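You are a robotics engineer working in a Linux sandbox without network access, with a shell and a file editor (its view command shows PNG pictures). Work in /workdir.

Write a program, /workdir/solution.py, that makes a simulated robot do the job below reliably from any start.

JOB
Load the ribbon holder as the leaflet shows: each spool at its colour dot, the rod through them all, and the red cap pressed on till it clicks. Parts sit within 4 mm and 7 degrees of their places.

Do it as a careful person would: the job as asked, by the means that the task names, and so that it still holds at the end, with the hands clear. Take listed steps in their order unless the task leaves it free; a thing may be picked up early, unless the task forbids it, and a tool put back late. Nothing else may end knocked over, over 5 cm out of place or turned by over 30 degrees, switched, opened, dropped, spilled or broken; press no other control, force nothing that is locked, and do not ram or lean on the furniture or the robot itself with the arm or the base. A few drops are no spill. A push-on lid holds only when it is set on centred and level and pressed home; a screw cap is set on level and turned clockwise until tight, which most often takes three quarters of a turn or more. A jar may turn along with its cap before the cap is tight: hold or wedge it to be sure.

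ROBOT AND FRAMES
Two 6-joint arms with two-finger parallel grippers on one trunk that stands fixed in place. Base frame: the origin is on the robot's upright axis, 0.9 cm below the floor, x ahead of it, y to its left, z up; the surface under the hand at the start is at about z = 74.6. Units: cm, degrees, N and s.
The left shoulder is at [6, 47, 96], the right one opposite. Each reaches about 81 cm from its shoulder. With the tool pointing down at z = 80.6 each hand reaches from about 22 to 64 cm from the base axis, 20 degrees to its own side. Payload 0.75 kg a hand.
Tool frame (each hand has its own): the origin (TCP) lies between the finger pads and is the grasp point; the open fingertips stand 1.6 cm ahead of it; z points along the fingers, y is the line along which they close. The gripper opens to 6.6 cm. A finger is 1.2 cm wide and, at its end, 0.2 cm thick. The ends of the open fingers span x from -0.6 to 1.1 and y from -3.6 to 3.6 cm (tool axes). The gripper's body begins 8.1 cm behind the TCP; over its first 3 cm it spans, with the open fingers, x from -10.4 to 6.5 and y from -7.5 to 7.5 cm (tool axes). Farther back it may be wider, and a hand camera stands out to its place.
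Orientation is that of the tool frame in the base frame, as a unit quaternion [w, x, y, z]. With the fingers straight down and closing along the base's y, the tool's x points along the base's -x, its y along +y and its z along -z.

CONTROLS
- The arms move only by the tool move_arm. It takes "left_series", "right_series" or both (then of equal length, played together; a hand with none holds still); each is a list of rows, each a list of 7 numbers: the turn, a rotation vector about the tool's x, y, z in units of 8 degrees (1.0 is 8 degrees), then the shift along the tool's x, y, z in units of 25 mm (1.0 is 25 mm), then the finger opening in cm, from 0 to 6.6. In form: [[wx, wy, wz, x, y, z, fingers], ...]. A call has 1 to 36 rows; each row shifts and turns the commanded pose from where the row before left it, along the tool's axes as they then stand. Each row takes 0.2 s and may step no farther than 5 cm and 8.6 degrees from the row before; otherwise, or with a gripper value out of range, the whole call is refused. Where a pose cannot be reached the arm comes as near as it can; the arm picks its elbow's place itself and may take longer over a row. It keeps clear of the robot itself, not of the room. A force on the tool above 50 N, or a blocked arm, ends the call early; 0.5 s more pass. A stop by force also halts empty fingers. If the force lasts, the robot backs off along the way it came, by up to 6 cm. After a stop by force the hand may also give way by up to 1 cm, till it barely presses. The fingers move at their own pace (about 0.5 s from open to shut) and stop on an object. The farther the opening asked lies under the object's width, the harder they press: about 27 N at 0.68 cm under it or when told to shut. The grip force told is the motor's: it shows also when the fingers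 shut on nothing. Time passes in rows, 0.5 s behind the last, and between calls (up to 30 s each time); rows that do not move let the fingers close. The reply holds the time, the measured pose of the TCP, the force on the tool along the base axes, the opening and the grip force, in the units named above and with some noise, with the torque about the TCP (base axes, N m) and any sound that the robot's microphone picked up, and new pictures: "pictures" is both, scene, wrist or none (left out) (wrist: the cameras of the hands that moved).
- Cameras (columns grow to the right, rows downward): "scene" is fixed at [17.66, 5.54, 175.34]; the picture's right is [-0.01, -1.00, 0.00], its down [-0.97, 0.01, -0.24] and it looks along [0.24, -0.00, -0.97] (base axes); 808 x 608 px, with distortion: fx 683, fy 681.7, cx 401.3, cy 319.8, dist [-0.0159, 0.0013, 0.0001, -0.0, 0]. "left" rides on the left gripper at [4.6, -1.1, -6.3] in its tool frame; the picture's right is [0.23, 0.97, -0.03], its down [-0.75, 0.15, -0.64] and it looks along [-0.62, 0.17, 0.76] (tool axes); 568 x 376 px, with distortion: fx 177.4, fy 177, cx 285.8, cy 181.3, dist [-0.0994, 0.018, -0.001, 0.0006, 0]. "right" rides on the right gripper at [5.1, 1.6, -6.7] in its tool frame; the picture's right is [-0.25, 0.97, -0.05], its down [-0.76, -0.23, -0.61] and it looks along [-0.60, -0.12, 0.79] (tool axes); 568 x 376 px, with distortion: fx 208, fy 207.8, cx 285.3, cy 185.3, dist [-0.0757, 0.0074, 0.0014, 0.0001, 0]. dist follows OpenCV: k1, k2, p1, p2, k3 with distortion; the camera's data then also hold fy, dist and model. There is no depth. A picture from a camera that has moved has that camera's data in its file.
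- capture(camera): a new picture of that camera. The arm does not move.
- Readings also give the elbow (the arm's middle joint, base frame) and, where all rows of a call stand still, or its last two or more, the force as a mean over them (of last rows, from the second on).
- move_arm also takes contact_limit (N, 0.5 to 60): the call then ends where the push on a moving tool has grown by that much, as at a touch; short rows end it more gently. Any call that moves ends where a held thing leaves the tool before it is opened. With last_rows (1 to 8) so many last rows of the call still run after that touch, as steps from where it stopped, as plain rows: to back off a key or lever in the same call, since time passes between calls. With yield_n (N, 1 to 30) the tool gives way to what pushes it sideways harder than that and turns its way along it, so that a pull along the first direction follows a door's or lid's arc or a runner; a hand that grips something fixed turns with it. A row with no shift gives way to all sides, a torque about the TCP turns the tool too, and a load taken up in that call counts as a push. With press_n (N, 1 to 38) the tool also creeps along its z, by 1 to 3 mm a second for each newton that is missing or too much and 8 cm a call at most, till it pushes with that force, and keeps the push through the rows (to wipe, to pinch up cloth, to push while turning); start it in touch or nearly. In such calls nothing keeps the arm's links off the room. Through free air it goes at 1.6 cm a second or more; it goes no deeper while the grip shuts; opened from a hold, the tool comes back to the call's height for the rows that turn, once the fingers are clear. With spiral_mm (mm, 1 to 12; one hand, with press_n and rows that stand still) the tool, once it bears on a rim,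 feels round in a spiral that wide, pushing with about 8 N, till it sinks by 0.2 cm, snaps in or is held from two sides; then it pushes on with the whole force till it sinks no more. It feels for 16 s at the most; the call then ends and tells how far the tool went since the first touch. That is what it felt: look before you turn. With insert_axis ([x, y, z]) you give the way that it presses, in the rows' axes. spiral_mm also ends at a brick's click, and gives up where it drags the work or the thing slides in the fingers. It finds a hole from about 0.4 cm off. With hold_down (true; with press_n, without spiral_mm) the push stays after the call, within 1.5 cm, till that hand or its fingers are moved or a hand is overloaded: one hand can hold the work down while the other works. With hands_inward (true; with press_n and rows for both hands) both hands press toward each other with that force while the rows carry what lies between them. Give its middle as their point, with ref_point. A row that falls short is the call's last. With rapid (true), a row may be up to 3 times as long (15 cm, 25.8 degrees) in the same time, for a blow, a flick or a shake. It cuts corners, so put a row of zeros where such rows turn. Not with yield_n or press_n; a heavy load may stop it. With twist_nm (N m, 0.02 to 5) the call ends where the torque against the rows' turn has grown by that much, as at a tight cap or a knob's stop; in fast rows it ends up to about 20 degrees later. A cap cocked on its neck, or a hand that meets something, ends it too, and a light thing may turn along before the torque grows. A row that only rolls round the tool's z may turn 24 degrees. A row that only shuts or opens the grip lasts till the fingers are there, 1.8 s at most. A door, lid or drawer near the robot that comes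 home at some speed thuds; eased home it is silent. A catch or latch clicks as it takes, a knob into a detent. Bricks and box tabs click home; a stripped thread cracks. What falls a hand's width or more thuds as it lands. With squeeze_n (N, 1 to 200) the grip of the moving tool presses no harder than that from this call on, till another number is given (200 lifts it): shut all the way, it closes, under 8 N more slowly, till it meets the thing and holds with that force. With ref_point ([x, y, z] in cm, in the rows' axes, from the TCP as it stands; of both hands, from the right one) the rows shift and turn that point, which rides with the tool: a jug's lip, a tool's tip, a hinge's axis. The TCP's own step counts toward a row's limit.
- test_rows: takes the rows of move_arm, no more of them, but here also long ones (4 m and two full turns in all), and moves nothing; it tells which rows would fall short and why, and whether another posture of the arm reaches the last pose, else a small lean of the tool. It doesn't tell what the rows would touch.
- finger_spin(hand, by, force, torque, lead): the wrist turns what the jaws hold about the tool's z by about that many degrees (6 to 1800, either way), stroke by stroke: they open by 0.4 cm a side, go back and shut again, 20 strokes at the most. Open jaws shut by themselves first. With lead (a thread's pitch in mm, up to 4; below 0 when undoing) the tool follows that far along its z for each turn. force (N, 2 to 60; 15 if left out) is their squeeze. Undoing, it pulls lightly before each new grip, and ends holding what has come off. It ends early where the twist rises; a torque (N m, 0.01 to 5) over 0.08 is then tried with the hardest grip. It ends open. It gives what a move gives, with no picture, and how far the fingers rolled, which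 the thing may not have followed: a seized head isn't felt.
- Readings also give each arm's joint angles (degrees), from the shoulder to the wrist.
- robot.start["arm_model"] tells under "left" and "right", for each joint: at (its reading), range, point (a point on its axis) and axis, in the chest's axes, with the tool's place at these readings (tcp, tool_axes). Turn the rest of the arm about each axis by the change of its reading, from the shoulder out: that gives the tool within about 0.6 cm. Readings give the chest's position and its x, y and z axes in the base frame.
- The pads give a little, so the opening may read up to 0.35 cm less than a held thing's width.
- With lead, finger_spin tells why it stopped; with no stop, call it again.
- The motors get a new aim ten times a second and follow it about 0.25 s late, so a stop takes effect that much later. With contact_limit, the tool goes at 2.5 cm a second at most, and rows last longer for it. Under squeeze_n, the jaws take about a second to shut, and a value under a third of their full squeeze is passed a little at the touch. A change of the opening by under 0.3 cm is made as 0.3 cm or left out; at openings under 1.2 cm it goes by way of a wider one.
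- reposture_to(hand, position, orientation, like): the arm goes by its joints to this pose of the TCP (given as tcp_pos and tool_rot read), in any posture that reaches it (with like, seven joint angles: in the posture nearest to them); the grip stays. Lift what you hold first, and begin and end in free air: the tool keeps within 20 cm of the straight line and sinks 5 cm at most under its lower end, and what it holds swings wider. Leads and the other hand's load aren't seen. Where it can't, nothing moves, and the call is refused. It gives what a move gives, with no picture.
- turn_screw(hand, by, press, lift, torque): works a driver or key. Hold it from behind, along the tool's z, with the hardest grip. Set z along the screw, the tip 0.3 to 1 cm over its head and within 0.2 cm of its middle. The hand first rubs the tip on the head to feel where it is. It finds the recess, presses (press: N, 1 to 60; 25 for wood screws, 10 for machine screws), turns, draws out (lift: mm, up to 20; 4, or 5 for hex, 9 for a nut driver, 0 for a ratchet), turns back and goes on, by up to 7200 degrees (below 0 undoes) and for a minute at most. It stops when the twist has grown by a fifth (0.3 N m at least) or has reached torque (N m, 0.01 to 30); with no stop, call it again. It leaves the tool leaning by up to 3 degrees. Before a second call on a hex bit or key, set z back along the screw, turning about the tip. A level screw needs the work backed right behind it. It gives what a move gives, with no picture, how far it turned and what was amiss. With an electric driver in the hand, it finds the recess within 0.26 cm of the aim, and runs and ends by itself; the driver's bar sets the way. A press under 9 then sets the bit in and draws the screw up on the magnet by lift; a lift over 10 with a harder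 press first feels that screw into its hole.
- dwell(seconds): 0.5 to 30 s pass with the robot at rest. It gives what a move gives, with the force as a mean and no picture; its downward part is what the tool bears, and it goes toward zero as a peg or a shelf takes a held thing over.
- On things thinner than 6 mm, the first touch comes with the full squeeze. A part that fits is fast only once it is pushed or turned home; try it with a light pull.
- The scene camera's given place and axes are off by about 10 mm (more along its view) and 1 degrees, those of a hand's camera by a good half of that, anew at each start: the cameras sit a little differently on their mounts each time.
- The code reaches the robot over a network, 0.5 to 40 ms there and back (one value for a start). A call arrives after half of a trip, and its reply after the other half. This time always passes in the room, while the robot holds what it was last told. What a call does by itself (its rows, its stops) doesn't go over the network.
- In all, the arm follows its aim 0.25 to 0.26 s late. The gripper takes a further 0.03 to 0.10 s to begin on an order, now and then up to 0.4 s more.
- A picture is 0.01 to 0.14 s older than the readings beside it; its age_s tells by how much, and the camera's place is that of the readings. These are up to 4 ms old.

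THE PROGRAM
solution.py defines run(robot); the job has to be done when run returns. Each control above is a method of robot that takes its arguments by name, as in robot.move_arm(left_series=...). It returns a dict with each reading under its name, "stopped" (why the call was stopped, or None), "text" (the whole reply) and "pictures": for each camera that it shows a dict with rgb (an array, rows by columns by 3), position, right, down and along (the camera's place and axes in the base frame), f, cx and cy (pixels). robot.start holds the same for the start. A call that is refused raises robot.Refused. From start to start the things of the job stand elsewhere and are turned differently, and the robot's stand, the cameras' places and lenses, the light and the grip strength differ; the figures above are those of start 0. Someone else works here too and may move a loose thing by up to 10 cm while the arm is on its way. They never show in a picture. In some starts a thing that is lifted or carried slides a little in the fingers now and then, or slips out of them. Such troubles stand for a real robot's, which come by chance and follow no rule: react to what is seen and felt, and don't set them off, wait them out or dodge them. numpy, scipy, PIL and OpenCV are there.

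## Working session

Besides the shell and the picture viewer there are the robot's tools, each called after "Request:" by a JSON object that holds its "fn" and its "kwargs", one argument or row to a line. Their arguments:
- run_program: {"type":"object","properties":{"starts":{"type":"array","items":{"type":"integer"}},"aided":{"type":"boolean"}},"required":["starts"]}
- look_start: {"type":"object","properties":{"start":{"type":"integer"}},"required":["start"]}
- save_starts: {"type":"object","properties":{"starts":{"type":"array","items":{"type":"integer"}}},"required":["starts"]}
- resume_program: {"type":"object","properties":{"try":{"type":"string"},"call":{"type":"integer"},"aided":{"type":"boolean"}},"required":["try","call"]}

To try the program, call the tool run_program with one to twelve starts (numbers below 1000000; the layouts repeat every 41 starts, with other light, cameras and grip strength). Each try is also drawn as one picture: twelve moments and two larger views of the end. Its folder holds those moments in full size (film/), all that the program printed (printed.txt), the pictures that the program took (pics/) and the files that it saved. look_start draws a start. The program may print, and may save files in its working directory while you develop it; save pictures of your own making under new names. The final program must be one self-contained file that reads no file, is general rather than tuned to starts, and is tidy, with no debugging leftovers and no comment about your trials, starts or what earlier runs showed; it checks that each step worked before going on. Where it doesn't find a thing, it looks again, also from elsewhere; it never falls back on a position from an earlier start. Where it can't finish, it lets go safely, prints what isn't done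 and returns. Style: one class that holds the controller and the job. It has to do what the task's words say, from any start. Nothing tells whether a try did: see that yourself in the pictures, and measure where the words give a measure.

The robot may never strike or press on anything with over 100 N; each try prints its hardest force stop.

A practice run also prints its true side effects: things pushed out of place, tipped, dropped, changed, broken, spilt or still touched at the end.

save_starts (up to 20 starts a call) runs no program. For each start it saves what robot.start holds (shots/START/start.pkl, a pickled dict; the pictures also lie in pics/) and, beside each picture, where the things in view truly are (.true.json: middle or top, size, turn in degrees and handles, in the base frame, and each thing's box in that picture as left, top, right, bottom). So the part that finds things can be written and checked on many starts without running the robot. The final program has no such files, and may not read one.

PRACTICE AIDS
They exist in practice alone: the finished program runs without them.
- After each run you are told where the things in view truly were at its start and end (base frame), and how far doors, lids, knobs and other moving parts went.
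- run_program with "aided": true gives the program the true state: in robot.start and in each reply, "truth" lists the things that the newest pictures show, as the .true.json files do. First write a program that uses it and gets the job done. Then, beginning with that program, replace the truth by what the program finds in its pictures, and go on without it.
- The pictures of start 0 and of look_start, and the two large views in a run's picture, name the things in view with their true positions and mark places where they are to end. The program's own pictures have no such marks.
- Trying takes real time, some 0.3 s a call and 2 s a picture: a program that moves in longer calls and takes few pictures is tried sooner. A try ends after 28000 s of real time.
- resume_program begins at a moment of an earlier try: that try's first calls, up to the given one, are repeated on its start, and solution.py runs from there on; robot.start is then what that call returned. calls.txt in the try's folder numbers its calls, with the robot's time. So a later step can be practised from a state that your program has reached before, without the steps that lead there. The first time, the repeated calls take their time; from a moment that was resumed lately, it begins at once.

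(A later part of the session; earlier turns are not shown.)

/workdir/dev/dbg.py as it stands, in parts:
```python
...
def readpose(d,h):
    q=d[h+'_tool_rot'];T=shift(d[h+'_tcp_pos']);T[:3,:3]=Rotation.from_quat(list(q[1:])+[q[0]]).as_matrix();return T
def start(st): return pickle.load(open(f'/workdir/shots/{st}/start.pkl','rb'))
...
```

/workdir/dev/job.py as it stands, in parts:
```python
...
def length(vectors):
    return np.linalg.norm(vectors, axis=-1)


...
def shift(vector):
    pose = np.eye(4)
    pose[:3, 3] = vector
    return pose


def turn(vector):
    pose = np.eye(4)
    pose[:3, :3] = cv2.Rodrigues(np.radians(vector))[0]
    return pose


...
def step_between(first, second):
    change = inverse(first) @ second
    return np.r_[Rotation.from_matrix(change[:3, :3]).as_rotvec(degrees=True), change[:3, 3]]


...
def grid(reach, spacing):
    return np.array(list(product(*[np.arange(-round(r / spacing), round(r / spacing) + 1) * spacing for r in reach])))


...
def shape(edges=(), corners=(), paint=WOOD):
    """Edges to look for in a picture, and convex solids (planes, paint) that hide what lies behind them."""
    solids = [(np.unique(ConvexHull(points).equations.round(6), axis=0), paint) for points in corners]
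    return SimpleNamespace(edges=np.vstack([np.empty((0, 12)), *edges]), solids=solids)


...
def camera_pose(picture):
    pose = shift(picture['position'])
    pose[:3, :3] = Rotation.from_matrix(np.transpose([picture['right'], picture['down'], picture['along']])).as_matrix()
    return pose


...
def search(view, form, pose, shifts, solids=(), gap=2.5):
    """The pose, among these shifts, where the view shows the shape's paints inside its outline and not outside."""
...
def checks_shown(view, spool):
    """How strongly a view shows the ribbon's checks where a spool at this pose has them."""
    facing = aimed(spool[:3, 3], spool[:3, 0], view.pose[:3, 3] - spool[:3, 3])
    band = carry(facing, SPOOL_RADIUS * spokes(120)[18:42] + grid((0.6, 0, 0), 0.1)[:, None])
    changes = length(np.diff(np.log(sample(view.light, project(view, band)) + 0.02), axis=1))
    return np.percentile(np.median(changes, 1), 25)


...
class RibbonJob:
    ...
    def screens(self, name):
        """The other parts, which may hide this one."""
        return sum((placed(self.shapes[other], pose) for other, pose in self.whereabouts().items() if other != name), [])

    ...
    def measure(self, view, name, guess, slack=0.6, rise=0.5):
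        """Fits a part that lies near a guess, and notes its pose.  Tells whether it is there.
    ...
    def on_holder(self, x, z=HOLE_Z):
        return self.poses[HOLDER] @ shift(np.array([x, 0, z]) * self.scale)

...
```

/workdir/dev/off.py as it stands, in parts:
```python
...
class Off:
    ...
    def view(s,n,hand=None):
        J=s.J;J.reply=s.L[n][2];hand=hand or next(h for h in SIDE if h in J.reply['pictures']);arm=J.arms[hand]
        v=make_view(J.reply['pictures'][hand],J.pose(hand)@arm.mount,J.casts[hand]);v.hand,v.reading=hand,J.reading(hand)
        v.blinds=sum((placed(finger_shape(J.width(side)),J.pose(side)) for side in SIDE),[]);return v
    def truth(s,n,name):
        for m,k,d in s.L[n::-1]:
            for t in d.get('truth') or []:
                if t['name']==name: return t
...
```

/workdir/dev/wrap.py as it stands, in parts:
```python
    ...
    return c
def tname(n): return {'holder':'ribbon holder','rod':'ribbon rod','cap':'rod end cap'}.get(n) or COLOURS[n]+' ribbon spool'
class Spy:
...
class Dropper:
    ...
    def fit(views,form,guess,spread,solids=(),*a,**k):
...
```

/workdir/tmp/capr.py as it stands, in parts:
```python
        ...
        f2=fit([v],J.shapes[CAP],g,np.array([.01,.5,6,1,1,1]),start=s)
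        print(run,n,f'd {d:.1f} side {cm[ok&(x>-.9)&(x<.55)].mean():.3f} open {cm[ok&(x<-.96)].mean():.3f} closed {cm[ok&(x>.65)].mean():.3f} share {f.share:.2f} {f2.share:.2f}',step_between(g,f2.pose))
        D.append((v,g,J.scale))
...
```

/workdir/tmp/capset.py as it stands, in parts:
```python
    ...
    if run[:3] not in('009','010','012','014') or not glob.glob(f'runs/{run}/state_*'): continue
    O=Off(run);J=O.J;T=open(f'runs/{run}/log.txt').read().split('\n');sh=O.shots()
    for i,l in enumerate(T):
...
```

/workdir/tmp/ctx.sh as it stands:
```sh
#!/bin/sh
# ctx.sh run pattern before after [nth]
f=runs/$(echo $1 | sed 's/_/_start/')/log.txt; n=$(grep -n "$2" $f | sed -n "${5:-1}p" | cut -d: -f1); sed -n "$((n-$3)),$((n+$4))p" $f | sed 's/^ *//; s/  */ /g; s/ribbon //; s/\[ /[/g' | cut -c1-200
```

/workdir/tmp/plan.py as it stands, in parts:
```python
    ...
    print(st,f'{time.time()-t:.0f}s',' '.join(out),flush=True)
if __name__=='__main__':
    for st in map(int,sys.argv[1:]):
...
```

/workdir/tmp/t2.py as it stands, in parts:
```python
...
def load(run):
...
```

```bash
cd /workdir && sed -n 224,264p runs/016_start54/log.txt | sed 's/^ *//; s/  */ /g; s/ribbon //; s/\[ /[/g' | cut -c1-200; sed -n 1,200p dev/p3_vision.py; cat dev/off.py | head -60
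```

```text
DROP right 2 8 of 10
~[88] blue spool [38.3, -6.5, 91.1] -> [45.8, -5.8, 85.4] yaw 177.0 tilt 100
[88] !! test drop {}
RAISED test drop in travel
Trouble: test drop.
[88] work()
[88] release(right)
[88] open_to(right,5.49,0.31) -> 5.47
[89] slide(right,[46.89 -8.35 96.23]) ..90 miss [-0.04 -0.07 -0.23] [0.43 -0.05 -0.1 ] F [0.4, 1.2, -4.8]
[90] missing()
[90] find(holder)
[90] look_at(right,[47.59 -1.37 82.72],20)
[90] travel(right,[46.27 -2.11 95.73]) ..91 miss [-0.02 0.04 0.07] [-0.13 0.12 -0.09] F [-10.6, -13.0, -3.2]
fit 70 c92 holder 188 0.82 at [47.57 -1.41 80.42] ax -85.7/-0.1 d [-0.06 0.2 0.07 0.04 -0.02 -0.06] err [0.67 -0.41 -0.05] true yaw -85.0 tilt 0
find -> .
missing -> [2, 1, 4, 3, 'rod', 'cap']
[92] seat_spool(2)
[92] find(2)
[92] look_at(right,[46.65 -5.79 82.72],20)
[92] travel(right,[48.06 -10.93 94.68]) ..93 miss [0.1 0.21 -0.12] [0.12 0.84 0.28] F [11.7, 7.1, -0.5]
fit 71 c94 blue spool 16 0.18 at [47.43 -6.12 92.06] ax -83.3/-2.2 d [0. 3.18 1.54 0.41 0.74 0.46] err [1.63 -0.32 6.66] true yaw 177.0 tilt 100
[96] look_at(left,[39.61 0.12 82.72],28)
[96] travel(left,[42.4 6.31 100.41]) ..97 miss [0.01 -0.08 0.37] [0.23 0.6 -0.35] F [-8.6, 6.1, -2.5]
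fit 72 c98 blue spool 44 0.30 at [46.07 -5.63 91.1 ] ax -85.3/2.6 d [0. -1.6 -0.5 -0.22 -0.57 -0.49] err [0.27 0.17 5.7 ] true yaw 177.0 tilt 100
fit 73 c98 blue spool 40 0.60 at [47.04 -6.76 82.58] ax -96.3/37.5 d [-0. -7.68 -5.03 0.04 0.54 -0.86] err [1.24 -0.96 -2.82] true yaw 177.0 tilt 100
find -> .
[98] fetch(2,.,.)
[98] pick(right,2,.,[46.95 -7.56 83.47])
[98] travel(right,[46.87 -8.34 89.42]) ..100 miss [-0.04 0.06 0.35] [-0.41 0.18 -0.35] F [1.4, 1.2, 2.9]
fit 74 c101 blue spool 25 0.38 at [45.95 -8.03 83.2 ] ax -87.3/33.9 d [0. 3.3 7.52 1.48 -0.95 -0.35] err [0.15 -2.23 -2.2 ] true yaw 177.0 tilt 100
RAISED the blue spool is not where it was in pick
Trouble: the blue spool is not where it was.
[101] work()
[101] missing()
[101] find(holder)
[101] look_at(right,[47.57 -1.41 82.72],20)
[101] travel(right,[48.98 -6.55 94.68]) ..102 miss [0.08 -0.08 -0.34] [0.24 -0.37 0.72] F [9.4, 7.6, -0.8]
fit 75 c103 holder 211 0.93 at [47.59 -1.35 80.48] ax -85.8/-0.1 d [0.26 0.01 -0.09 -0.06 0.02 0.06] err [0.69 -0.35 0.01] true yaw -85.0 tilt 0
find -> .
missing -> [1, 4, 3, 'rod', 'cap']
[103] seat_spool(1)
# ---------------------------------------------------------------- pictures

# Each paint's range of hues, as log(red / blue) and log(green / the others), taken from the board's hue.
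HUES = np.array([[[0.75, -0.25], [1.6, -0.55]], [[0.2, 0.22], [0.0, 0.8]], [[-0.3, -0.1], [-1.2, -0.2]],
                 [[1.25, 0.25], [2.4, 0.7]], [[0.3, 0.0], [0.42, 0.02]], [[0.3, 0.0], [0.42, 0.02]],
                 [[0.6, 0.03], [1.1, 0.08]], [[-0.03, 0.0], [0.05, 0.0]]], np.float32)
RED_SPREAD = 0.3  # a strong red may be anything from crimson to orange


def tones(rgb):
    red, green, blue = np.log(cv2.GaussianBlur(rgb.astype(np.float32), (0, 0), 0.8) + 12).transpose(2, 0, 1)
    return np.dstack([red - blue, green - (red + blue) / 2, (red + green + blue) / 3])


def board_hue(rgb):
    """The bluest hue that fills a fair part of the picture; it tells the camera's colour cast."""
    tone = tones(rgb).reshape(-1, 3)
    hues = tone[(abs(tone[:, 1]) < 0.2) & (tone[:, 2] > 4), :2]
    counts, bins = np.histogram(hues[:, 0], 100, (-0.8, 0.2))
    share = ndimage.uniform_filter1d(counts / len(tone), 5) * 5
    peak = bins[np.argmax((share > 0.012) & (share == ndimage.maximum_filter1d(share, 25)))]
    return np.median(hues[np.argsort(abs(hues[:, 0] - peak))[:len(tone) // 80]], 0)


def camera_pose(picture):
    pose = shift(picture['position'])
    pose[:3, :3] = Rotation.from_matrix(np.transpose([picture['right'], picture['down'], picture['along']])).as_matrix()
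    return pose


def make_view(picture, pose, cast):
    """A picture with its camera's pose, in linear light, and how much each pixel looks like each paint."""
    tone = tones(picture['rgb'])
    hue = tone[..., :2] - np.float32(cast)
    gaps = []
    for paint, (start, end) in enumerate(HUES):
        part = np.clip((hue - start) @ (end - start) / length(end - start) ** 2, 0, 1)
        gaps.append(np.maximum(length(hue - start - part[..., None] * (end - start)) - part * RED_SPREAD * (paint == RED), 0))
    on_board = gaps[BOARD] <= max(0.05, gaps[BOARD].min())
    brightness = tone[..., 2] - np.percentile(tone[..., 2][on_board], 65)
    gaps[WHITE] += np.maximum(0.25 - brightness, 0)
    gaps[BLACK] += np.maximum(brightness + 0.1, 0)
    return SimpleNamespace(pose=pose, paints=np.uint8(255 / (1 + np.array(gaps) / 0.15)), brightness=brightness,
                           light=(picture['rgb'].astype(np.float32) / 255) ** 2.2, blinds=[],
                           focal=np.array([picture['f'], picture.get('fy', picture['f'])]),
                           centre=np.array([picture['cx'], picture['cy']]), dist=picture.get('dist', [0] * 5))


def project(view, points):
    """Where points show in a view; those behind the camera land far outside."""
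    x, y, depth = np.moveaxis(carry(inverse(view.pose), points), -1, 0)
    x, y = x / np.maximum(depth, 1e-3), y / np.maximum(depth, 1e-3)
    k1, k2, p1, p2, _ = view.dist
    square = np.minimum(x * x + y * y, 4)
    radial = 1 + k1 * square + k2 * square ** 2
    bent = np.stack([x * radial + 2 * p1 * x * y + p2 * (square + 2 * x * x),
                     y * radial + 2 * p2 * x * y + p1 * (square + 2 * y * y)], -1)
    return np.where(((depth > 0.5) & (square < 4))[..., None], bent * view.focal + view.centre, -1e4)


def sample(image, pixels):
    flat = pixels.reshape(-1, pixels.shape[-2], 2).astype(np.float32)
    parts = [cv2.remap(image, flat[i:i + 30000], None, cv2.INTER_LINEAR) for i in range(0, len(flat), 30000)]
    return np.concatenate(parts).reshape(pixels.shape[:-1] + image.shape[2:])


def likeness(view, paint, pixels):
    """How much the view looks like a paint (or a paint for each pixel) at these pixels; 0 outside it."""
    column, row = np.moveaxis(np.rint(pixels).astype(int), -1, 0)
    rows, columns = view.brightness.shape
    within = (row >= 0) & (row < rows) & (column >= 0) & (column < columns)
    return view.paints[paint, row * within, column * within] * within / 255


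def coloured(view, points, paint):
    """The share of some points that show this paint rather than any other."""
    return np.mean(likeness(view, np.arange(len(HUES))[:, None], project(view, points)).argmax(0) == paint)


def placed(form, pose):
    return [(planes @ inverse(pose), paint) for planes, paint in form.solids]


def distance(solids, points):
    return np.min([(points @ planes[:, :3].T + planes[:, 3]).max(-1) for planes, _ in solids], 0)


def entry(planes, eye, points):
    """Where the rays from the eye (0) through the points (1) enter a solid; infinite where they miss it."""
    rate = (points - eye) @ planes[:, :3].T
    reach = -(planes[:, :3] @ eye + planes[:, 3]) / np.where(abs(rate) < 1e-9, 1e-9, rate)
    first, last = np.where(rate < 0, reach, 0).max(-1), np.where(rate >= 0, reach, np.inf).min(-1)
    return np.where(first < last, first, np.inf)


def in_sight(view, points, solids=()):
    pixels = project(view, points)
    seen = ((pixels > 4) & (pixels < np.subtract(view.brightness.shape[::-1], 5))).all(-1)
    for planes, _ in [*view.blinds, *solids]:
        seen &= entry(planes, view.pose[:3, 3], points) > 1
    return seen


def outline(view, form, pose, solids=()):
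    """The edges that a shape at a pose shows in a view: points (its own frame), pixels, normals, paints, kinds."""
    core, face, other, (radius, paint, kind) = *np.split(form.edges[:, :9], 3, 1), form.edges[:, 9:].T
    eye = view.pose[:3, 3]
    sight = carry(inverse(pose), eye) - core
    along = unit(np.cross(face, other))
    normal = unit(np.cross(along, sight))
    normal *= np.sign((normal * (face + other)).sum(1))[:, None]
    toward = sight - along * (sight * along).sum(1)[:, None]
    normal = unit(normal + toward * (radius / length(toward) ** 2)[:, None])
    facing = (unit(sight) * face).sum(1)
    rim = kind == OUTLINE
    shown = np.where(rim, facing * (sight * other).sum(1) < 0, facing > 0.25)
    normal = np.where(rim[:, None], normal, other)
    points = core + radius[:, None] * normal
    beside = carry(pose, points + 0.12 * normal + 0.03 * face * ~rim[:, None])
    shown &= in_sight(view, carry(pose, points), solids)
    for planes, backdrop in [*placed(form, pose), *solids]:
        shown &= entry(planes, eye, beside) > np.where(rim & (paint == backdrop), 1e9, 1)
    pixels = project(view, carry(pose, points))
    across = unit(project(view, carry(pose, points + 0.01 * along)) - pixels)[:, ::-1] * [-1, 1]
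    across *= np.sign(((project(view, carry(pose, points + 0.01 * normal)) - pixels) * across).sum(1))[:, None]
    return points[shown], pixels[shown], across[shown], paint[shown].astype(int), kind[shown]


def search(view, form, pose, shifts, solids=(), gap=2.5):
    """The pose, among these shifts, where the view shows the shape's paints inside its outline and not outside."""
    points, _, across, paint, _ = outline(view, form, pose, solids)
    pixels = project(view, carry(pose, points) + shifts[:, None])
    scores = (likeness(view, paint, pixels - gap * across) - likeness(view, paint, pixels + gap * across)).sum(1)
    scores = scores / max(len(points), 1) - 0.01 * length(shifts)
    return shift(shifts[scores.argmax()]) @ pose, scores.max()


def find_edges(view, pixels, across, paint, kind, reach):
    """How far along its normal each sample's edge lies, to a fraction of a pixel, and whether there is one."""
    steps = np.arange(-reach - 3, reach + 3.1, 0.5)
    lines = pixels[:, None] + steps[:, None] * across[:, None]
    aside = (across[:, ::-1] * [-1, 1])[:, None]
    light = sum(sample(view.light, lines + k * aside) for k in (-1, 0, 1)) / 3
    like = likeness(view, paint[:, None], lines)
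    own = unit((light * like[..., None] ** 4).sum(1))[:, None]
    change = ndimage.gaussian_filter1d(light, 1.8, 1, 1, mode='nearest')
    slope = length(change - 0.8 * own * (change * own).sum(2)[..., None])  # mere shading counts for little
    crest = -2 * ndimage.gaussian_filter1d(length(light), 2.8, 1, 2, mode='nearest')
    ridge = (kind == RIDGE)[:, None]
    signal = np.where(ridge, crest, slope)
    fitting = np.where(ridge, like, np.roll(like, 5, 1) - np.roll(like, -5, 1))
    peaks = (signal >= np.roll(signal, 1, 1)) & (signal >= np.roll(signal, -1, 1)) & (abs(steps) <= reach)
    contrast = signal / (length(light) + 0.02)
    score = (peaks & (fitting > 0.12) & (contrast > 0.01)) * fitting * np.sqrt(abs(contrast)) * np.exp(-(steps / reach) ** 2 / 2)
    rows, best = np.arange(len(pixels)), score.argmax(1)
    before, top, after = (signal[rows, best + k] for k in (-1, 0, 1))
    return steps[best] + 0.25 * (before - after) / np.minimum(before - 2 * top + after, -1e-9), score[rows, best] > 0


def fit(views, form, guess, spread, solids=(), reaches=(8, 5, 3, 2), start=None):
    """Fits a shape's pose to the edges in some views.

    `spread` tells how far the guess may be off: turns and shifts along its own axes and, if there is a seventh
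    figure, a stretch along its x.  Gives the pose, the count of samples that found their edge, and their share.
    """
    def varied(step):
        return stepped(guess, step) @ np.diag([1 + sum(step[6:]), 1, 1, 1])

    def misses(step):
        return np.concatenate([((project(view, carry(varied(step), points)) - pixels) * across).sum(1)
                               for view, points, pixels, across in matches])

    step = np.zeros(len(spread))
    if start is not None:
        step[:6] = step_between(guess, start)
    for reach in reaches:
        matches, sought = [], 0
        for view in views:
            points, pixels, across, paint, kind = outline(view, form, varied(step), solids)
            sought += len(points)
            if len(points):
                offset, found = find_edges(view, pixels, across, paint, kind, reach)
                matches.append((view, points[found], (pixels + offset[:, None] * across)[found], across[found]))
        if sum(len(match[1]) for match in matches) < 8:
            return SimpleNamespace(pose=guess, count=0, share=0.0)
        for _ in range(4):
            miss = misses(step)
            slopes = np.array([misses(step + 1e-3 * change) - miss for change in np.diag(spread)]) * 1e3
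            weighted = slopes / (1 + (4 * miss / reach) ** 2) / (reach / 2) ** 2
            step -= spread * np.linalg.solve(weighted @ slopes.T + np.eye(len(step)), weighted @ miss + step / spread)
    count = int((abs(misses(step)) < 1).sum())
    return SimpleNamespace(pose=varied(step), count=count, share=count / sought)


"""Offline access to the views of a logged run."""
from dbg import *
import glob,re
class Rb: pass
class Off:
    def __init__(s,run,state=None):
        s.L=pickle.load(open(f'/workdir/runs/{run}/log.pkl','rb'));r=Rb();r.start=s.L[0][2];r.start.setdefault('pictures',{});s.J=J=RibbonJob(r)
        st=sorted(glob.glob(f'/workdir/runs/{run}/state_*.pkl'),key=lambda f:int(re.findall(r'state_(\d+)',f)[0]))
        J.__dict__.update(pickle.load(open(st[-1] if state is None else f'/workdir/runs/{run}/state_{state}.pkl','rb')));J.set_scale(J.scale)
    def view(s,n,hand=None):
        J=s.J;J.reply=s.L[n][2];hand=hand or next(h for h in SIDE if h in J.reply['pictures']);arm=J.arms[hand]
        v=make_view(J.reply['pictures'][hand],J.pose(hand)@arm.mount,J.casts[hand]);v.hand,v.reading=hand,J.reading(hand)
        v.blinds=sum((placed(finger_shape(J.width(side)),J.pose(side)) for side in SIDE),[]);return v
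    def truth(s,n,name):
        for m,k,d in s.L[n::-1]:
            for t in d.get('truth') or []:
                if t['name']==name: return t
    def shots(s): return [n for n,(m,k,d) in enumerate(s.L) if n and any(h in (d.get('pictures') or {}) for h in SIDE)]
```

```bash
cd /workdir && ls runs | tr '\n' ' '; cat > tmp/perch.py <<'E'
import sys; sys.path.insert(0,'dev')
from off import *
from wrap import tname
def views(run):
    out=[];lines=open(f'runs/{run}/log.txt').read().split('\n')
    for i,l in enumerate(lines):
        if 'missing ->' in l:
            for j in range(i,max(i-8,0),-1):
                m=re.search(r'fit \d+ c(\d+) holder .* at \[(.*?)\] ax (.*?)/',lines[j])
                if m: out.append((int(m[1]),shift(np.array(m[2].split(),float))@turn(float(m[3])*Z)));break
    return out
if __name__=='__main__':
  for run in sys.argv[1:]:
    run=run.replace('_','_start');o=Off(run);J=o.J
    for n,H in views(run)[:9]:
        v=o.view(n);J.poses={HOLDER:H}
        for a in J.arms.values(): a.load=None
        th=o.truth(n,'ribbon holder');hc=np.array(th['centre'])-[0,0,2.983*J.scale[1]]
        tr={c:(np.array(o.truth(n,tname(c))['centre'])-hc+H[:3,3]-J.seat(c)[:3,3])@H[:3,:3] for c in COLOURS}
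        for c in COLOURS:
            if length(tr[c])<.8: J.poses[c]=J.seat(c)
        s=''
        for c in COLOURS:
            seat=J.seat(c);sol=J.screens(c)
            p,sc=search(v,J.shapes[c],seat,(grid((0.8,1.8,0),0.1))@H[:3,:3].T,sol)
            f=fit([v],J.shapes[c],p,np.array([0.01,6,6,1,1,1]),sol)
            if length(tr[c])<3 or sc*checks_shown(v,p)>.02: print(run[-2:],n,c,'true',np.round(tr[c],1),'srch',np.round(step_between(seat,p)[3:5],1),f'{sc:.2f} {sc*checks_shown(v,p):.3f}','fit',f.count,f'{f.share:.2f}',np.round(step_between(seat,f.pose)[1:],1))
E
OMP_NUM_THREADS=1 python3 tmp/perch.py 016_54 015_9 015_20 | sed 's/  */ /g; s/\[ /[/g'
```

```text
003_start22 004_start13 004_start22 004_start27 005_start13 005_start22 006_start0 006_start13 007_start0 007_start13 007_start14 007_start19 007_start27 007_start7 008_start0 008_start13 008_start14 008_start19 008_start27 008_start7 009_start0 009_start13 009_start14 009_start19 009_start27 009_start7 010_start11 010_start15 010_start3 010_start31 010_start35 010_start5 011_start1 011_start2 012_start10 012_start17 012_start2 012_start4 012_start6 012_start9 014_start12 014_start16 014_start2 014_start20 014_start25 014_start29 014_start32 014_start36 014_start37 014_start39 014_start8 014_start9 015_start18 015_start20 015_start21 015_start23 015_start24 015_start26 015_start9 016_start28 016_start30 016_start33 016_start34 016_start38 016_start54 54 74 0 true [0.1 -0. 0.2] srch [-0. 0.] 0.47 0.122 fit 102 0.84 [0. 0.3 0.2 0. 0.2]
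54 92 0 true [0.1 -0. 0.2] srch [-0. -0.1] 0.45 0.138 fit 40 0.75 [-3. -0. 0. 0. 0.]
54 92 2 true [-0.1 -1.5 1.2] srch [0.8 -1.5] 0.28 0.093 fit 152 0.95 [9.7 0.4 -0.2 -1.5 1.4]
54 103 0 true [0.1 -0.1 0.2] srch [0. 0.] 0.48 0.081 fit 101 0.84 [0.3 0.5 0.1 0. 0.2]
54 103 2 true [-0.1 -1.4 1.2] srch [-0.4 -1.8] 0.21 0.043 fit 32 0.58 [4.7 3.2 -0.4 -2.1 -1.7]
54 132 0 true [0.1 -0.1 0.2] srch [0. 0.] 0.37 0.104 fit 75 0.62 [0. 0.3 0.1 0. 0.2]
54 132 1 true [0.1 -0. 0.1] srch [-0. 0.] 0.43 0.113 fit 50 0.76 [-0.5 0. 0. 0. 0.1]
54 132 2 true [-0.1 -1.4 1.2] srch [-0.4 -1.8] 0.21 0.048 fit 24 0.36 [-0.4 2.1 -0.3 -1.6 -0.6]
54 132 4 true [-24.5 7.2 -2.7] srch [0.2 0.1] 0.18 0.021 fit 15 0.41 [-4.3 -0.6 0.3 0. -0.1]
54 150 0 true [0.1 -0. 0.2] srch [-0. 0.] 0.38 0.120 fit 80 0.67 [0.2 0.3 0.1 0. 0.2]
54 150 1 true [0.1 -0. 0.1] srch [0. 0.1] 0.41 0.118 fit 55 0.83 [-0.7 -0.2 0. 0. 0. ]
54 150 2 true [-0.1 -1.5 1.2] srch [-0.4 -1.8] 0.21 0.049 fit 33 0.59 [4.7 2.8 -0.4 -2.1 -1.8]
54 150 4 true [-24.9 7. -2.7] srch [0.2 0.2] 0.19 0.024 fit 12 0.32 [-3.7 -1.4 0.3 0.1 0. ]
54 181 0 true [-0. -0. 0.2] srch [0. 0.] 0.46 0.127 fit 26 0.67 [2.4 -0.4 -0.1 0. 0.1]
54 181 1 true [0.1 -0. 0.1] srch [-0.1 -0. ] 0.38 0.103 fit 33 0.49 [-1.4 -0.1 0.1 0. 0. ]
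54 181 2 true [-0.1 -1.5 1.2] srch [-0.4 -1.8] 0.19 0.036 fit 33 0.58 [4.4 2.8 -0.4 -2.2 -1.7]
54 181 4 true [0.1 -0. 0.2] srch [-0.1 0. ] 0.51 0.263 fit 14 0.31 [1.1 -0.6 -0. 0. 0. ]
54 213 0 true [-0. -0. 0.2] srch [-0.1 -0. ] 0.48 0.143 fit 26 0.67 [1.7 0.2 -0.1 0. 0.1]
54 213 1 true [0. 0. 0.1] srch [-0.1 0. ] 0.38 0.116 fit 31 0.48 [-0.4 0.2 0.1 0. 0. ]
54 213 2 true [-0.1 -1.5 1.2] srch [0.3 -0.8] 0.22 0.084 fit 38 0.51 [1.2 4.5 0.2 -1.1 1.2]
54 213 4 true [-0. -0. 0.2] srch [-0.1 0. ] 0.47 0.227 fit 10 0.19 [2.1 0.4 0.1 0. 0.6]
54 242 0 true [-0. -0. 0.2] srch [-0.1 0. ] 0.49 0.136 fit 26 0.68 [2.1 -0.1 -0.1 0. 0.1]
54 242 1 true [0. 0. 0.1] srch [-0.1 0. ] 0.37 0.121 fit 34 0.52 [-0.4 0.3 0. 0. -0. ]
54 242 2 true [-0.1 -1.5 1.2] srch [0.4 -0.7] 0.21 0.089 fit 40 0.53 [1.5 4.5 0.2 -1.1 1.2]
54 242 4 true [-0.1 -0. 0.2] srch [-0.2 0. ] 0.46 0.237 fit 12 0.26 [-1.1 0.5 0.3 0.1 0.7]
t9 98 0 true [0. -0. 0.1] srch [0. -0.] 0.57 0.234 fit 53 0.90 [-1.4 -0.1 -0. 0. 0.3]
t9 125 0 true [0. 0. 0.1] srch [-0. -0.] 0.49 0.210 fit 53 0.83 [-2.8 0.3 0. 0. 0.4]
t9 125 2 true [0.1 -0. 0.1] srch [0.1 0. ] 0.56 0.241 fit 101 0.80 [0.1 -0. -0.1 0. 0.2]
t9 151 0 true [0. 0. 0.1] srch [-0.1 0. ] 0.50 0.219 fit 48 0.83 [-2. -0.1 -0. 0. 0.3]
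t9 151 2 true [0.1 -0. 0.1] srch [0.1 0. ] 0.43 0.180 fit 100 0.82 [0.2 -0.1 -0.1 0. 0.2]
t9 151 3 true [0.1 -0. 0.1] srch [0.2 0. ] 0.42 0.125 fit 51 0.73 [0.6 0. 0. 0. 0.2]
t9 183 0 true [0. 0. 0.1] srch [0. -0.] 0.51 0.254 fit 48 0.86 [-1.8 -0.2 -0. 0. 0.1]
t9 183 2 true [0.1 -0. 0.1] srch [0.1 -0. ] 0.38 0.149 fit 105 0.86 [0.3 -0.2 -0.1 0. 0.3]
t9 183 3 true [0.1 -0. 0.1] srch [0.1 0. ] 0.32 0.084 fit 42 0.67 [0.8 -0.2 0.1 0. 0. ]
t9 183 4 true [0.1 0. 0.2] srch [0. 0.1] 0.57 0.354 fit 29 0.44 [-0.7 0.2 -0.1 0. 0.2]
t9 212 0 true [0. 0. 0.1] srch [0. 0.] 0.53 0.232 fit 50 0.86 [-1.8 0.1 -0. -0. 0.3]
t9 212 1 true [-0.1 -0. 0.1] srch [0. 0.] 0.39 0.186 fit 17 0.42 [-1.8 0.3 -0.1 0.1 0.3]
t9 212 2 true [0.1 -0. 0.1] srch [0.1 -0. ] 0.35 0.158 fit 26 0.67 [-1. 0.3 -0. 0. 0.2]
t9 212 3 true [0.1 -0. 0.1] srch [0.2 0.1] 0.43 0.106 fit 34 0.52 [3.4 -0.6 0. 0.1 0.6]
t9 212 4 true [0.1 0. 0.2] srch [-0. -0.1] 0.57 0.341 fit 29 0.44 [-0.9 0.3 -0.1 0. 0.2]
t9 264 0 true [0. 0.1 0.1] srch [0. 0.] 0.49 0.239 fit 48 0.86 [-1.8 -0.2 -0. -0. 0.3]
t9 264 1 true [-0.1 -0. 0.1] srch [0. 0.] 0.40 0.167 fit 26 0.48 [-2.2 0.1 0.1 0.1 -0. ]
t9 264 2 true [-0. -0. 0.1] srch [0.1 0.1] 0.33 0.143 fit 26 0.67 [-1.2 0.4 -0. 0. 0.2]
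t9 264 3 true [0.1 -0. 0.1] srch [0.2 0.1] 0.45 0.133 fit 30 0.45 [4.4 -0.9 0.1 0.1 0.4]
t9 264 4 true [-0. 0.1 0.2] srch [0. 0.] 0.58 0.325 fit 30 0.45 [-1.3 0.4 -0. 0. 0.3]
t9 354 0 true [0. 0. 0.1] srch [0. -0.] 0.49 0.229 fit 47 0.85 [-2.3 -0. -0. 0. 0.2]
t9 354 1 true [-0.1 -0.1 0.1] srch [0. 0.] 0.42 0.182 fit 21 0.47 [-2.1 0.2 0. 0. -0. ]
t9 354 2 true [0.1 -0.1 0.1] srch [0.1 -0. ] 0.33 0.128 fit 24 0.62 [-1.5 0.5 -0. 0. 0.2]
t9 354 3 true [0.1 -0.1 0.1] srch [0.2 0. ] 0.46 0.133 fit 34 0.56 [-0.4 0.1 0. 0. 0.2]
t9 354 4 true [0.1 0. 0.2] srch [0. 0.] 0.54 0.298 fit 29 0.58 [0.2 0.1 -0.1 0.1 0.2]
20 100 0 true [0. 0. 0.1] srch [-0.1 -0.1] 0.48 0.181 fit 100 0.81 [0.3 0.4 0.1 0. 0.3]
20 131 0 true [0. 0.1 0.1] srch [-0.1 -0.1] 0.47 0.188 fit 95 0.81 [0.1 0.1 0.1 0. 0.3]
20 131 4 true [-0. 0. 0.1] srch [0.1 0. ] 0.48 0.188 fit 51 0.86 [0.9 0. 0.1 0. 0.2]
20 137 0 true [0. 0.1 0.1] srch [-0.1 -0.1] 0.48 0.193 fit 97 0.80 [0.2 0.2 0.1 0. 0.3]
20 137 4 true [-0. 0. 0.1] srch [0.1 0. ] 0.51 0.197 fit 49 0.80 [0.5 -0.1 0. 0. 0.4]
20 163 0 true [0. -0. 0.1] srch [-0.1 -0.1] 0.47 0.152 fit 84 0.68 [0.2 0.1 0.1 0. 0.3]
20 163 2 true [-0.1 -0. 0.1] srch [-0.1 -0.1] 0.46 0.152 fit 53 0.79 [-0.9 0.1 -0. -0. 0. ]
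20 163 4 true [-0. -0.1 0.1] srch [0.1 -0. ] 0.52 0.206 fit 48 0.86 [0.6 0.1 0. 0. 0.4]
20 190 0 true [0. 0.1 0.1] srch [-0.1 -0. ] 0.53 0.126 fit 25 0.71 [2.5 0.4 -0.1 -0. 0.1]
20 190 1 true [0. 0.1 0.1] srch [-0.1 0. ] 0.47 0.150 fit 26 0.60 [2.4 -0.2 0. 0. 0.3]
20 190 2 true [-0.1 -0. 0.1] srch [-0.2 -0.1] 0.50 0.158 fit 39 0.58 [-0.4 -0.1 -0. -0. 0.1]
20 190 4 true [-0. 0. 0.1] srch [0.1 -0.1] 0.50 0.253 fit 56 0.89 [-0.2 0.1 -0. 0. 0.9]
20 219 0 true [0.1 0.1 0.1] srch [-0.1 0. ] 0.53 0.118 fit 26 0.68 [2.2 0.2 -0.1 -0. 0.1]
20 219 1 true [0.1 0.1 0.1] srch [-0.1 -0. ] 0.52 0.160 fit 21 0.44 [1.9 -0.3 0.1 0. 0.3]
20 219 2 true [0. 0. 0.1] srch [-0.1 0. ] 0.49 0.102 fit 27 0.46 [-0.4 0.1 0. -0. 0.1]
20 219 3 true [0.1 0. 0.1] srch [0. -0.1] 0.29 0.057 fit 49 0.74 [-0.1 0.4 0.1 -0. 0.2]
20 219 4 true [0.1 0. 0.1] srch [0.1 -0.1] 0.60 0.276 fit 44 0.70 [2.7 -0.6 -0. 0.1 0.3]
```

```bash
cd /workdir && cat > tmp/perch2.py <<'E'
import sys; sys.path.insert(0,'dev'); sys.path.insert(0,'tmp')
from perch import *
mx=[]
for run in sys.argv[1:]:
    run=run.split('/')[1]
    try: o=Off(run)
    except Exception as e: continue
    J=o.J
    for n,H in views(run)[:9]:
        v=o.view(n);J.poses={HOLDER:H}
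        for a in J.arms.values(): a.load=None
        th=o.truth(n,'ribbon holder');hc=np.array(th['centre'])-[0,0,2.983*J.scale[1]]
        tr={c:(np.array(o.truth(n,tname(c))['centre'])-hc+H[:3,3]-J.seat(c)[:3,3])@H[:3,:3] for c in COLOURS}
        for c in COLOURS:
            if length(tr[c])<.8: J.poses[c]=J.seat(c)
        for c in COLOURS:
            seat=J.seat(c);sol=J.screens(c)
            if length(tr[c])<.8:
                p,sc=search(v,J.shapes[c],seat,(grid((0.8,1.8,0),0.1))@H[:3,:3].T,sol);d=length((p-seat)[:3,3]);mx.append(d)
                if d>.35 or sc*checks_shown(v,seat)<.035: print(run,n,c,'SEATED',np.round(tr[c],1),np.round(step_between(seat,p)[3:5],1),f'{sc:.2f} {sc*checks_shown(v,seat):.3f}')
            else:
                p,sc=search(v,J.shapes[c],J.on_holder(0,SEAT_Z+1),grid((6,2,0),.2)@H[:3,:3].T,sol);q=sc*checks_shown(v,p)
                if q>.04 or length(tr[c])<3:
                    ok=J.measure(v,c,p);print(run,n,c,'true',np.round(tr[c],1),np.round(step_between(seat,p)[3:5],1),f'{sc:.2f} {q:.3f}',ok,ok and np.round(step_between(seat,J.poses.pop(c))[1:],1))
print(len(mx),np.percentile(mx,[50,90,99,100]))
E
OMP_NUM_THREADS=1 python3 tmp/perch2.py runs/012* runs/014* > tmp/o1.txt & OMP_NUM_THREADS=1 python3 tmp/perch2.py runs/015* runs/016* > tmp/o2.txt; wait; cat tmp/o1.txt tmp/o2.txt | sed 's/  */ /g; s/\[ /[/g' | grep -v "False False" ; cat tmp/o?.txt | grep -c "False False"; grep "start54 [0-9]* 2 " tmp/o2.txt
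```

```text
012_start10 144 2 SEATED [0.1 -0.1 0.1] [0.1 0.5] 0.34 0.140
012_start10 173 2 SEATED [0.1 0. 0.1] [0. 0.5] 0.34 0.148
012_start10 244 2 SEATED [0.1 -0.1 0.1] [0. 0.6] 0.35 0.143
012_start10 317 2 SEATED [0.1 -0. 0.1] [0. 0.6] 0.38 0.157
012_start10 409 2 SEATED [0.1 0.1 0.1] [0. 0.7] 0.34 0.139
012_start2 166 2 SEATED [0.1 0. 0.1] [0.1 -0.4] 0.38 0.131
012_start2 193 2 SEATED [0.1 0.1 0.1] [0.1 -0.4] 0.36 0.101
012_start6 344 3 SEATED [0. 0.1 0.2] [0.1 0.5] 0.30 0.075
014_start25 100 0 SEATED [0.1 -0.1 0.1] [-0. 0.] 0.47 0.000
355 [0.1 0.22 0.51 0.7 ]
245 [0.1 0.22 0.3 0.32]
11
016_start54 92 2 true [-0.1 -1.5  1.2] [-1.6 -1.6] 0.21 0.032 False False
016_start54 103 2 true [-0.1 -1.4  1.2] [-1.4 -2. ] 0.19 0.025 False False
016_start54 132 2 true [-0.1 -1.4  1.2] [-1.4 -2. ] 0.18 0.024 False False
016_start54 150 2 true [-0.1 -1.5  1.2] [-1.4 -1.2] 0.17 0.024 False False
016_start54 181 2 true [-0.1 -1.5  1.2] [-1.4 -2. ] 0.18 0.026 False False
016_start54 213 2 true [-0.1 -1.5  1.2] [-1.4 -2. ] 0.17 0.021 False False
016_start54 242 2 true [-0.1 -1.5  1.2] [-1.4 -2. ] 0.18 0.025 False False
```

```bash
cd /workdir && cat > tmp/perch3.py <<'E'
import sys; sys.path.insert(0,'dev'); sys.path.insert(0,'tmp')
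from perch import *
mx=[]
for run in sys.argv[1:]:
    run=run.split('/')[1]
    try: o=Off(run)
    except Exception as e: continue
    J=o.J
    for n,H in views(run)[:9]:
        v=o.view(n);J.poses={HOLDER:H}
        for a in J.arms.values(): a.load=None
        th=o.truth(n,'ribbon holder');hc=np.array(th['centre'])-[0,0,2.983*J.scale[1]]
        tr={c:(np.array(o.truth(n,tname(c))['centre'])-hc+H[:3,3]-J.seat(c)[:3,3])@H[:3,:3] for c in COLOURS}
        for c in COLOURS:
            if length(tr[c])<.8: J.poses[c]=J.seat(c)
        for c in COLOURS:
            seat=J.seat(c);sol=J.screens(c)
            if length(tr[c])<3:
                sc=search(v,J.shapes[c],seat,(grid((0.8,1.8,0),0.1))@H[:3,:3].T,sol)[1];s0=search(v,J.shapes[c],seat,grid((0.2,.3,0),0.1),sol)[1]
                if length(tr[c])<.8: mx.append(s0/sc)
                if s0/sc<.9 or length(tr[c])>.8: print(run,n,c,'ratio',np.round(tr[c],1),f'{s0:.2f} {sc:.2f} {s0/sc:.2f}')
            if length(tr[c])>.8:
                for a in (-1.5,1.5):
                    if J.measure(v,c,seat@shift((0,a,1.2))): print(run,n,c,'FOUND',a,np.round(tr[c],1),np.round(step_between(seat,J.poses.pop(c))[1:],1))
print(len(mx),np.percentile(mx,[0,1,10]))
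E
OMP_NUM_THREADS=1 python3 tmp/perch3.py runs/012* runs/014* > tmp/o1.txt & OMP_NUM_THREADS=1 python3 tmp/perch3.py runs/015* runs/016* > tmp/o2.txt; wait; cat tmp/o1.txt tmp/o2.txt | sed 's/  */ /g; s/\[ /[/g'; sh tmp/ctx.sh 014_25 "c100 holder" 3 14
```

```text
012_start6 46 0 FOUND 1.5 [0.1 28.6 -2.7] [5.5 -1.7 -0.7 1. 2.3]
355 [0.93 0.95 0.99]
016_start54 92 2 ratio [-0.1 -1.5 1.2] 0.07 0.28 0.27
016_start54 92 2 FOUND -1.5 [-0.1 -1.5 1.2] [9.7 0.4 -0.2 -1.5 1.4]
016_start54 103 2 ratio [-0.1 -1.4 1.2] 0.17 0.21 0.82
016_start54 132 2 ratio [-0.1 -1.4 1.2] 0.14 0.21 0.63
016_start54 150 2 ratio [-0.1 -1.5 1.2] 0.17 0.21 0.83
016_start54 181 2 ratio [-0.1 -1.5 1.2] 0.18 0.19 0.92
016_start54 213 2 ratio [-0.1 -1.5 1.2] 0.16 0.22 0.73
016_start54 242 2 ratio [-0.1 -1.5 1.2] 0.19 0.21 0.92
245 [0.95 0.97 0.99]
[98] play(.)
[98] travel(right,[44.58 -6.04 87.72]) ..99 miss [-0. -0.31 -0.37] [0.26 -0.34 -0.3 ] F [7.9, 7.5, -3.4]
[99] play(.)
fit 63 c100 holder 206 0.95 at [43.7 -1.25 74.2 ] ax -89.6/0.2 d [-0.05 0.01 0.07 -0.73 0.28 0.05] err [0.4 0.15 -0.16] true yaw -90.0 tilt 0
find -> .
[100] stays(.,cap)
stays -> False
[100] stays(.,rod)
stays -> False
missing -> [0, 2, 1, 4, 3, 'rod', 'cap']
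[100] set_holder()
set_holder -> False
[100] seat_spool(0)
[100] find(0)
[100] look_at(left,[43.69 3.72 76.38],20)
[100] play(.)
[101] play(.)
[100] travel(left,[44.18 8.92 87.28]) ..102 miss [-0.27 0.02 -0.42] [-0.36 -0.12 0.14] F [-7.7, 6.6, 1.2]
```

```bash
cd /workdir && rm -f tmp/v.png; cat > tmp/q.py <<'E'
import sys; sys.path.insert(0,'dev')
from off import *
o=Off('014_start25');a=o.L[100][2]['pictures']['right']['rgb']
o=Off('016_start54');b=o.L[103][2]['pictures']['right']['rgb'];c=o.L[92][2]['pictures']['right']['rgb'];d=o.L[98][2]['pictures']['left']['rgb']
cv2.imwrite('tmp/v.png',np.vstack([np.hstack([a,b]),np.hstack([c,d])])[...,::-1])
E
OMP_NUM_THREADS=1 python3 tmp/q.py;  grep -n "missing ->\|Trouble" runs/014_start25/log.txt
```

```text
184:    missing -> [0, 2, 1, 4, 3, 'rod', 'cap']
236:    missing -> [0, 2, 1, 4, 3, 'rod', 'cap']
255:Trouble: the red spool is not where it was.
269:    missing -> [0, 2, 1, 4, 3, 'rod', 'cap']
362:    missing -> [0, 2, 1, 4, 3, 'rod', 'cap']
455:    missing -> [2, 1, 4, 3, 'rod', 'cap']
544:    missing -> [1, 4, 3, 'rod', 'cap']
630:    missing -> [4, 3, 'rod', 'cap']
719:    missing -> [3, 'rod', 'cap']
823:    missing -> ['rod', 'cap']
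994:    missing -> ['cap']
1218:    missing -> []
```

View /workdir/tmp/v.png

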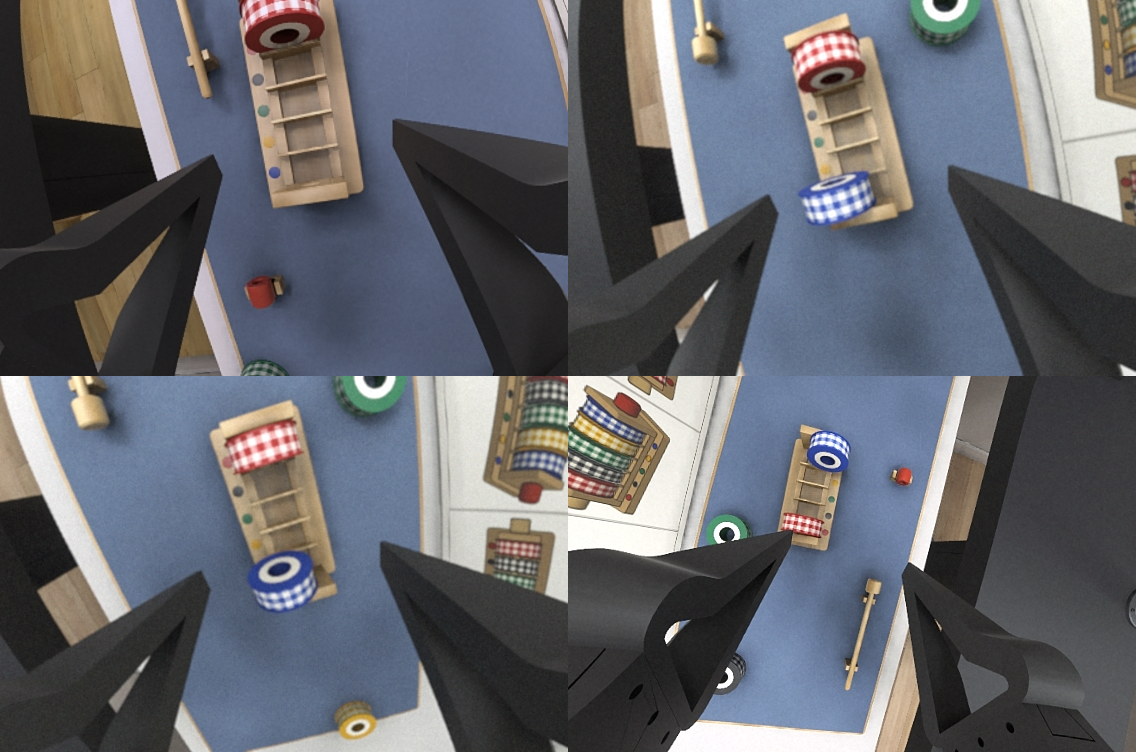

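```bash
cd /workdir && cat > tmp/q.py <<'E'
import sys; sys.path.insert(0,'dev')
from off import *
R=[]
for f in sorted(glob.glob('shots/*/start.pkl'),key=lambda f:int(f.split('/')[1])):
    d=pickle.load(open(f,'rb'))
    for h in SIDE:
        p=d['pictures'][h];C=inverse(readpose(d,h))@camera_pose(p)
        K=np.array([[p['f'],0,p['cx']],[0,p.get('fy',p['f']),p['cy']],[0,0,1]])
        u=cv2.undistortPoints(np.array([[[p['cx'],4.]]]),K,np.array(p.get('dist',[0]*5),float))[0,0]
        top=C[:3,:3]@np.r_[u,1];tip=np.array([0.3,0,1.6])-C[:3,3];a=lambda v:np.degrees(np.arctan2(v[0],v[2]))
        R.append((int(f.split('/')[1]),h=='left',p['f'],p['rgb'].shape[0],a(top),a(C[:3,2]),a(tip),np.degrees(np.arcsin(C[1,2])),*C[:3,3]))
R=np.array(R);print(np.percentile(R[:,2:],[0,5,25,50,75,95,100],axis=0).round(1));print(R[np.argsort(R[:,4])[:10]].round(1));print(R[R[:,0]==25].round(1))
E
OMP_NUM_THREADS=1 python3 tmp/q.py
```

```text
[[153.7 376.   -4.3 -41.5 -33.2 -13.3   4.3  -2.1  -6.9]
 [170.4 376.    1.3 -40.1 -32.3 -12.2   4.4  -1.9  -6.9]
 [179.7 376.    5.4 -38.1 -31.5  -9.3   4.8  -1.2  -6.7]
 [188.8 376.    8.2 -35.9 -30.4  -0.3   5.1  -0.   -6.5]
 [202.  376.   10.8 -33.4 -28.8   9.5   5.3   1.3  -6.4]
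 [245.4 376.   14.2 -31.1 -27.5  12.1   5.5   1.9  -6.2]
 [268.1 376.   18.2 -30.2 -26.5  13.5   5.7   2.   -6.1]]
[[ 45.    1.  264.7 376.   -4.3 -38.6 -30.6  12.9   5.2  -1.4  -6.6]
 [ 55.    0.  240.5 376.   -1.4 -37.3 -26.9  -9.9   4.4   1.6  -6.5]
 [ 46.    1.  258.9 376.   -0.7 -36.8 -28.6   9.5   4.6  -0.9  -6.3]
 [ 55.    1.  251.1 376.   -0.2 -35.6 -31.8   6.6   5.4  -1.1  -6.6]
 [ 15.    0.  237.  376.    0.1 -37.2 -28.1  -9.6   4.7   1.5  -6.6]
 [ 25.    0.  259.4 376.    1.  -34.4 -29.8 -10.9   5.    1.1  -6.7]
 [ 41.    0.  217.9 376.    1.3 -40.3 -32.5 -11.    5.6   0.8  -6.7]
 [ 34.    0.  199.6 376.    1.5 -39.4 -26.5 -12.4   4.3   1.8  -6.5]
 [ 14.    0.  188.3 376.    2.2 -41.5 -32.3  -6.2   5.2   1.   -6.2]
 [  2.    1.  233.7 376.    2.5 -36.3 -28.   12.5   4.8  -1.7  -6.9]]
[[ 25.    1.  201.7 376.    7.9 -32.9 -29.9   7.8   4.9  -0.7  -6.3]
 [ 25.    0.  259.4 376.    1.  -34.4 -29.8 -10.9   5.    1.1  -6.7]]
```

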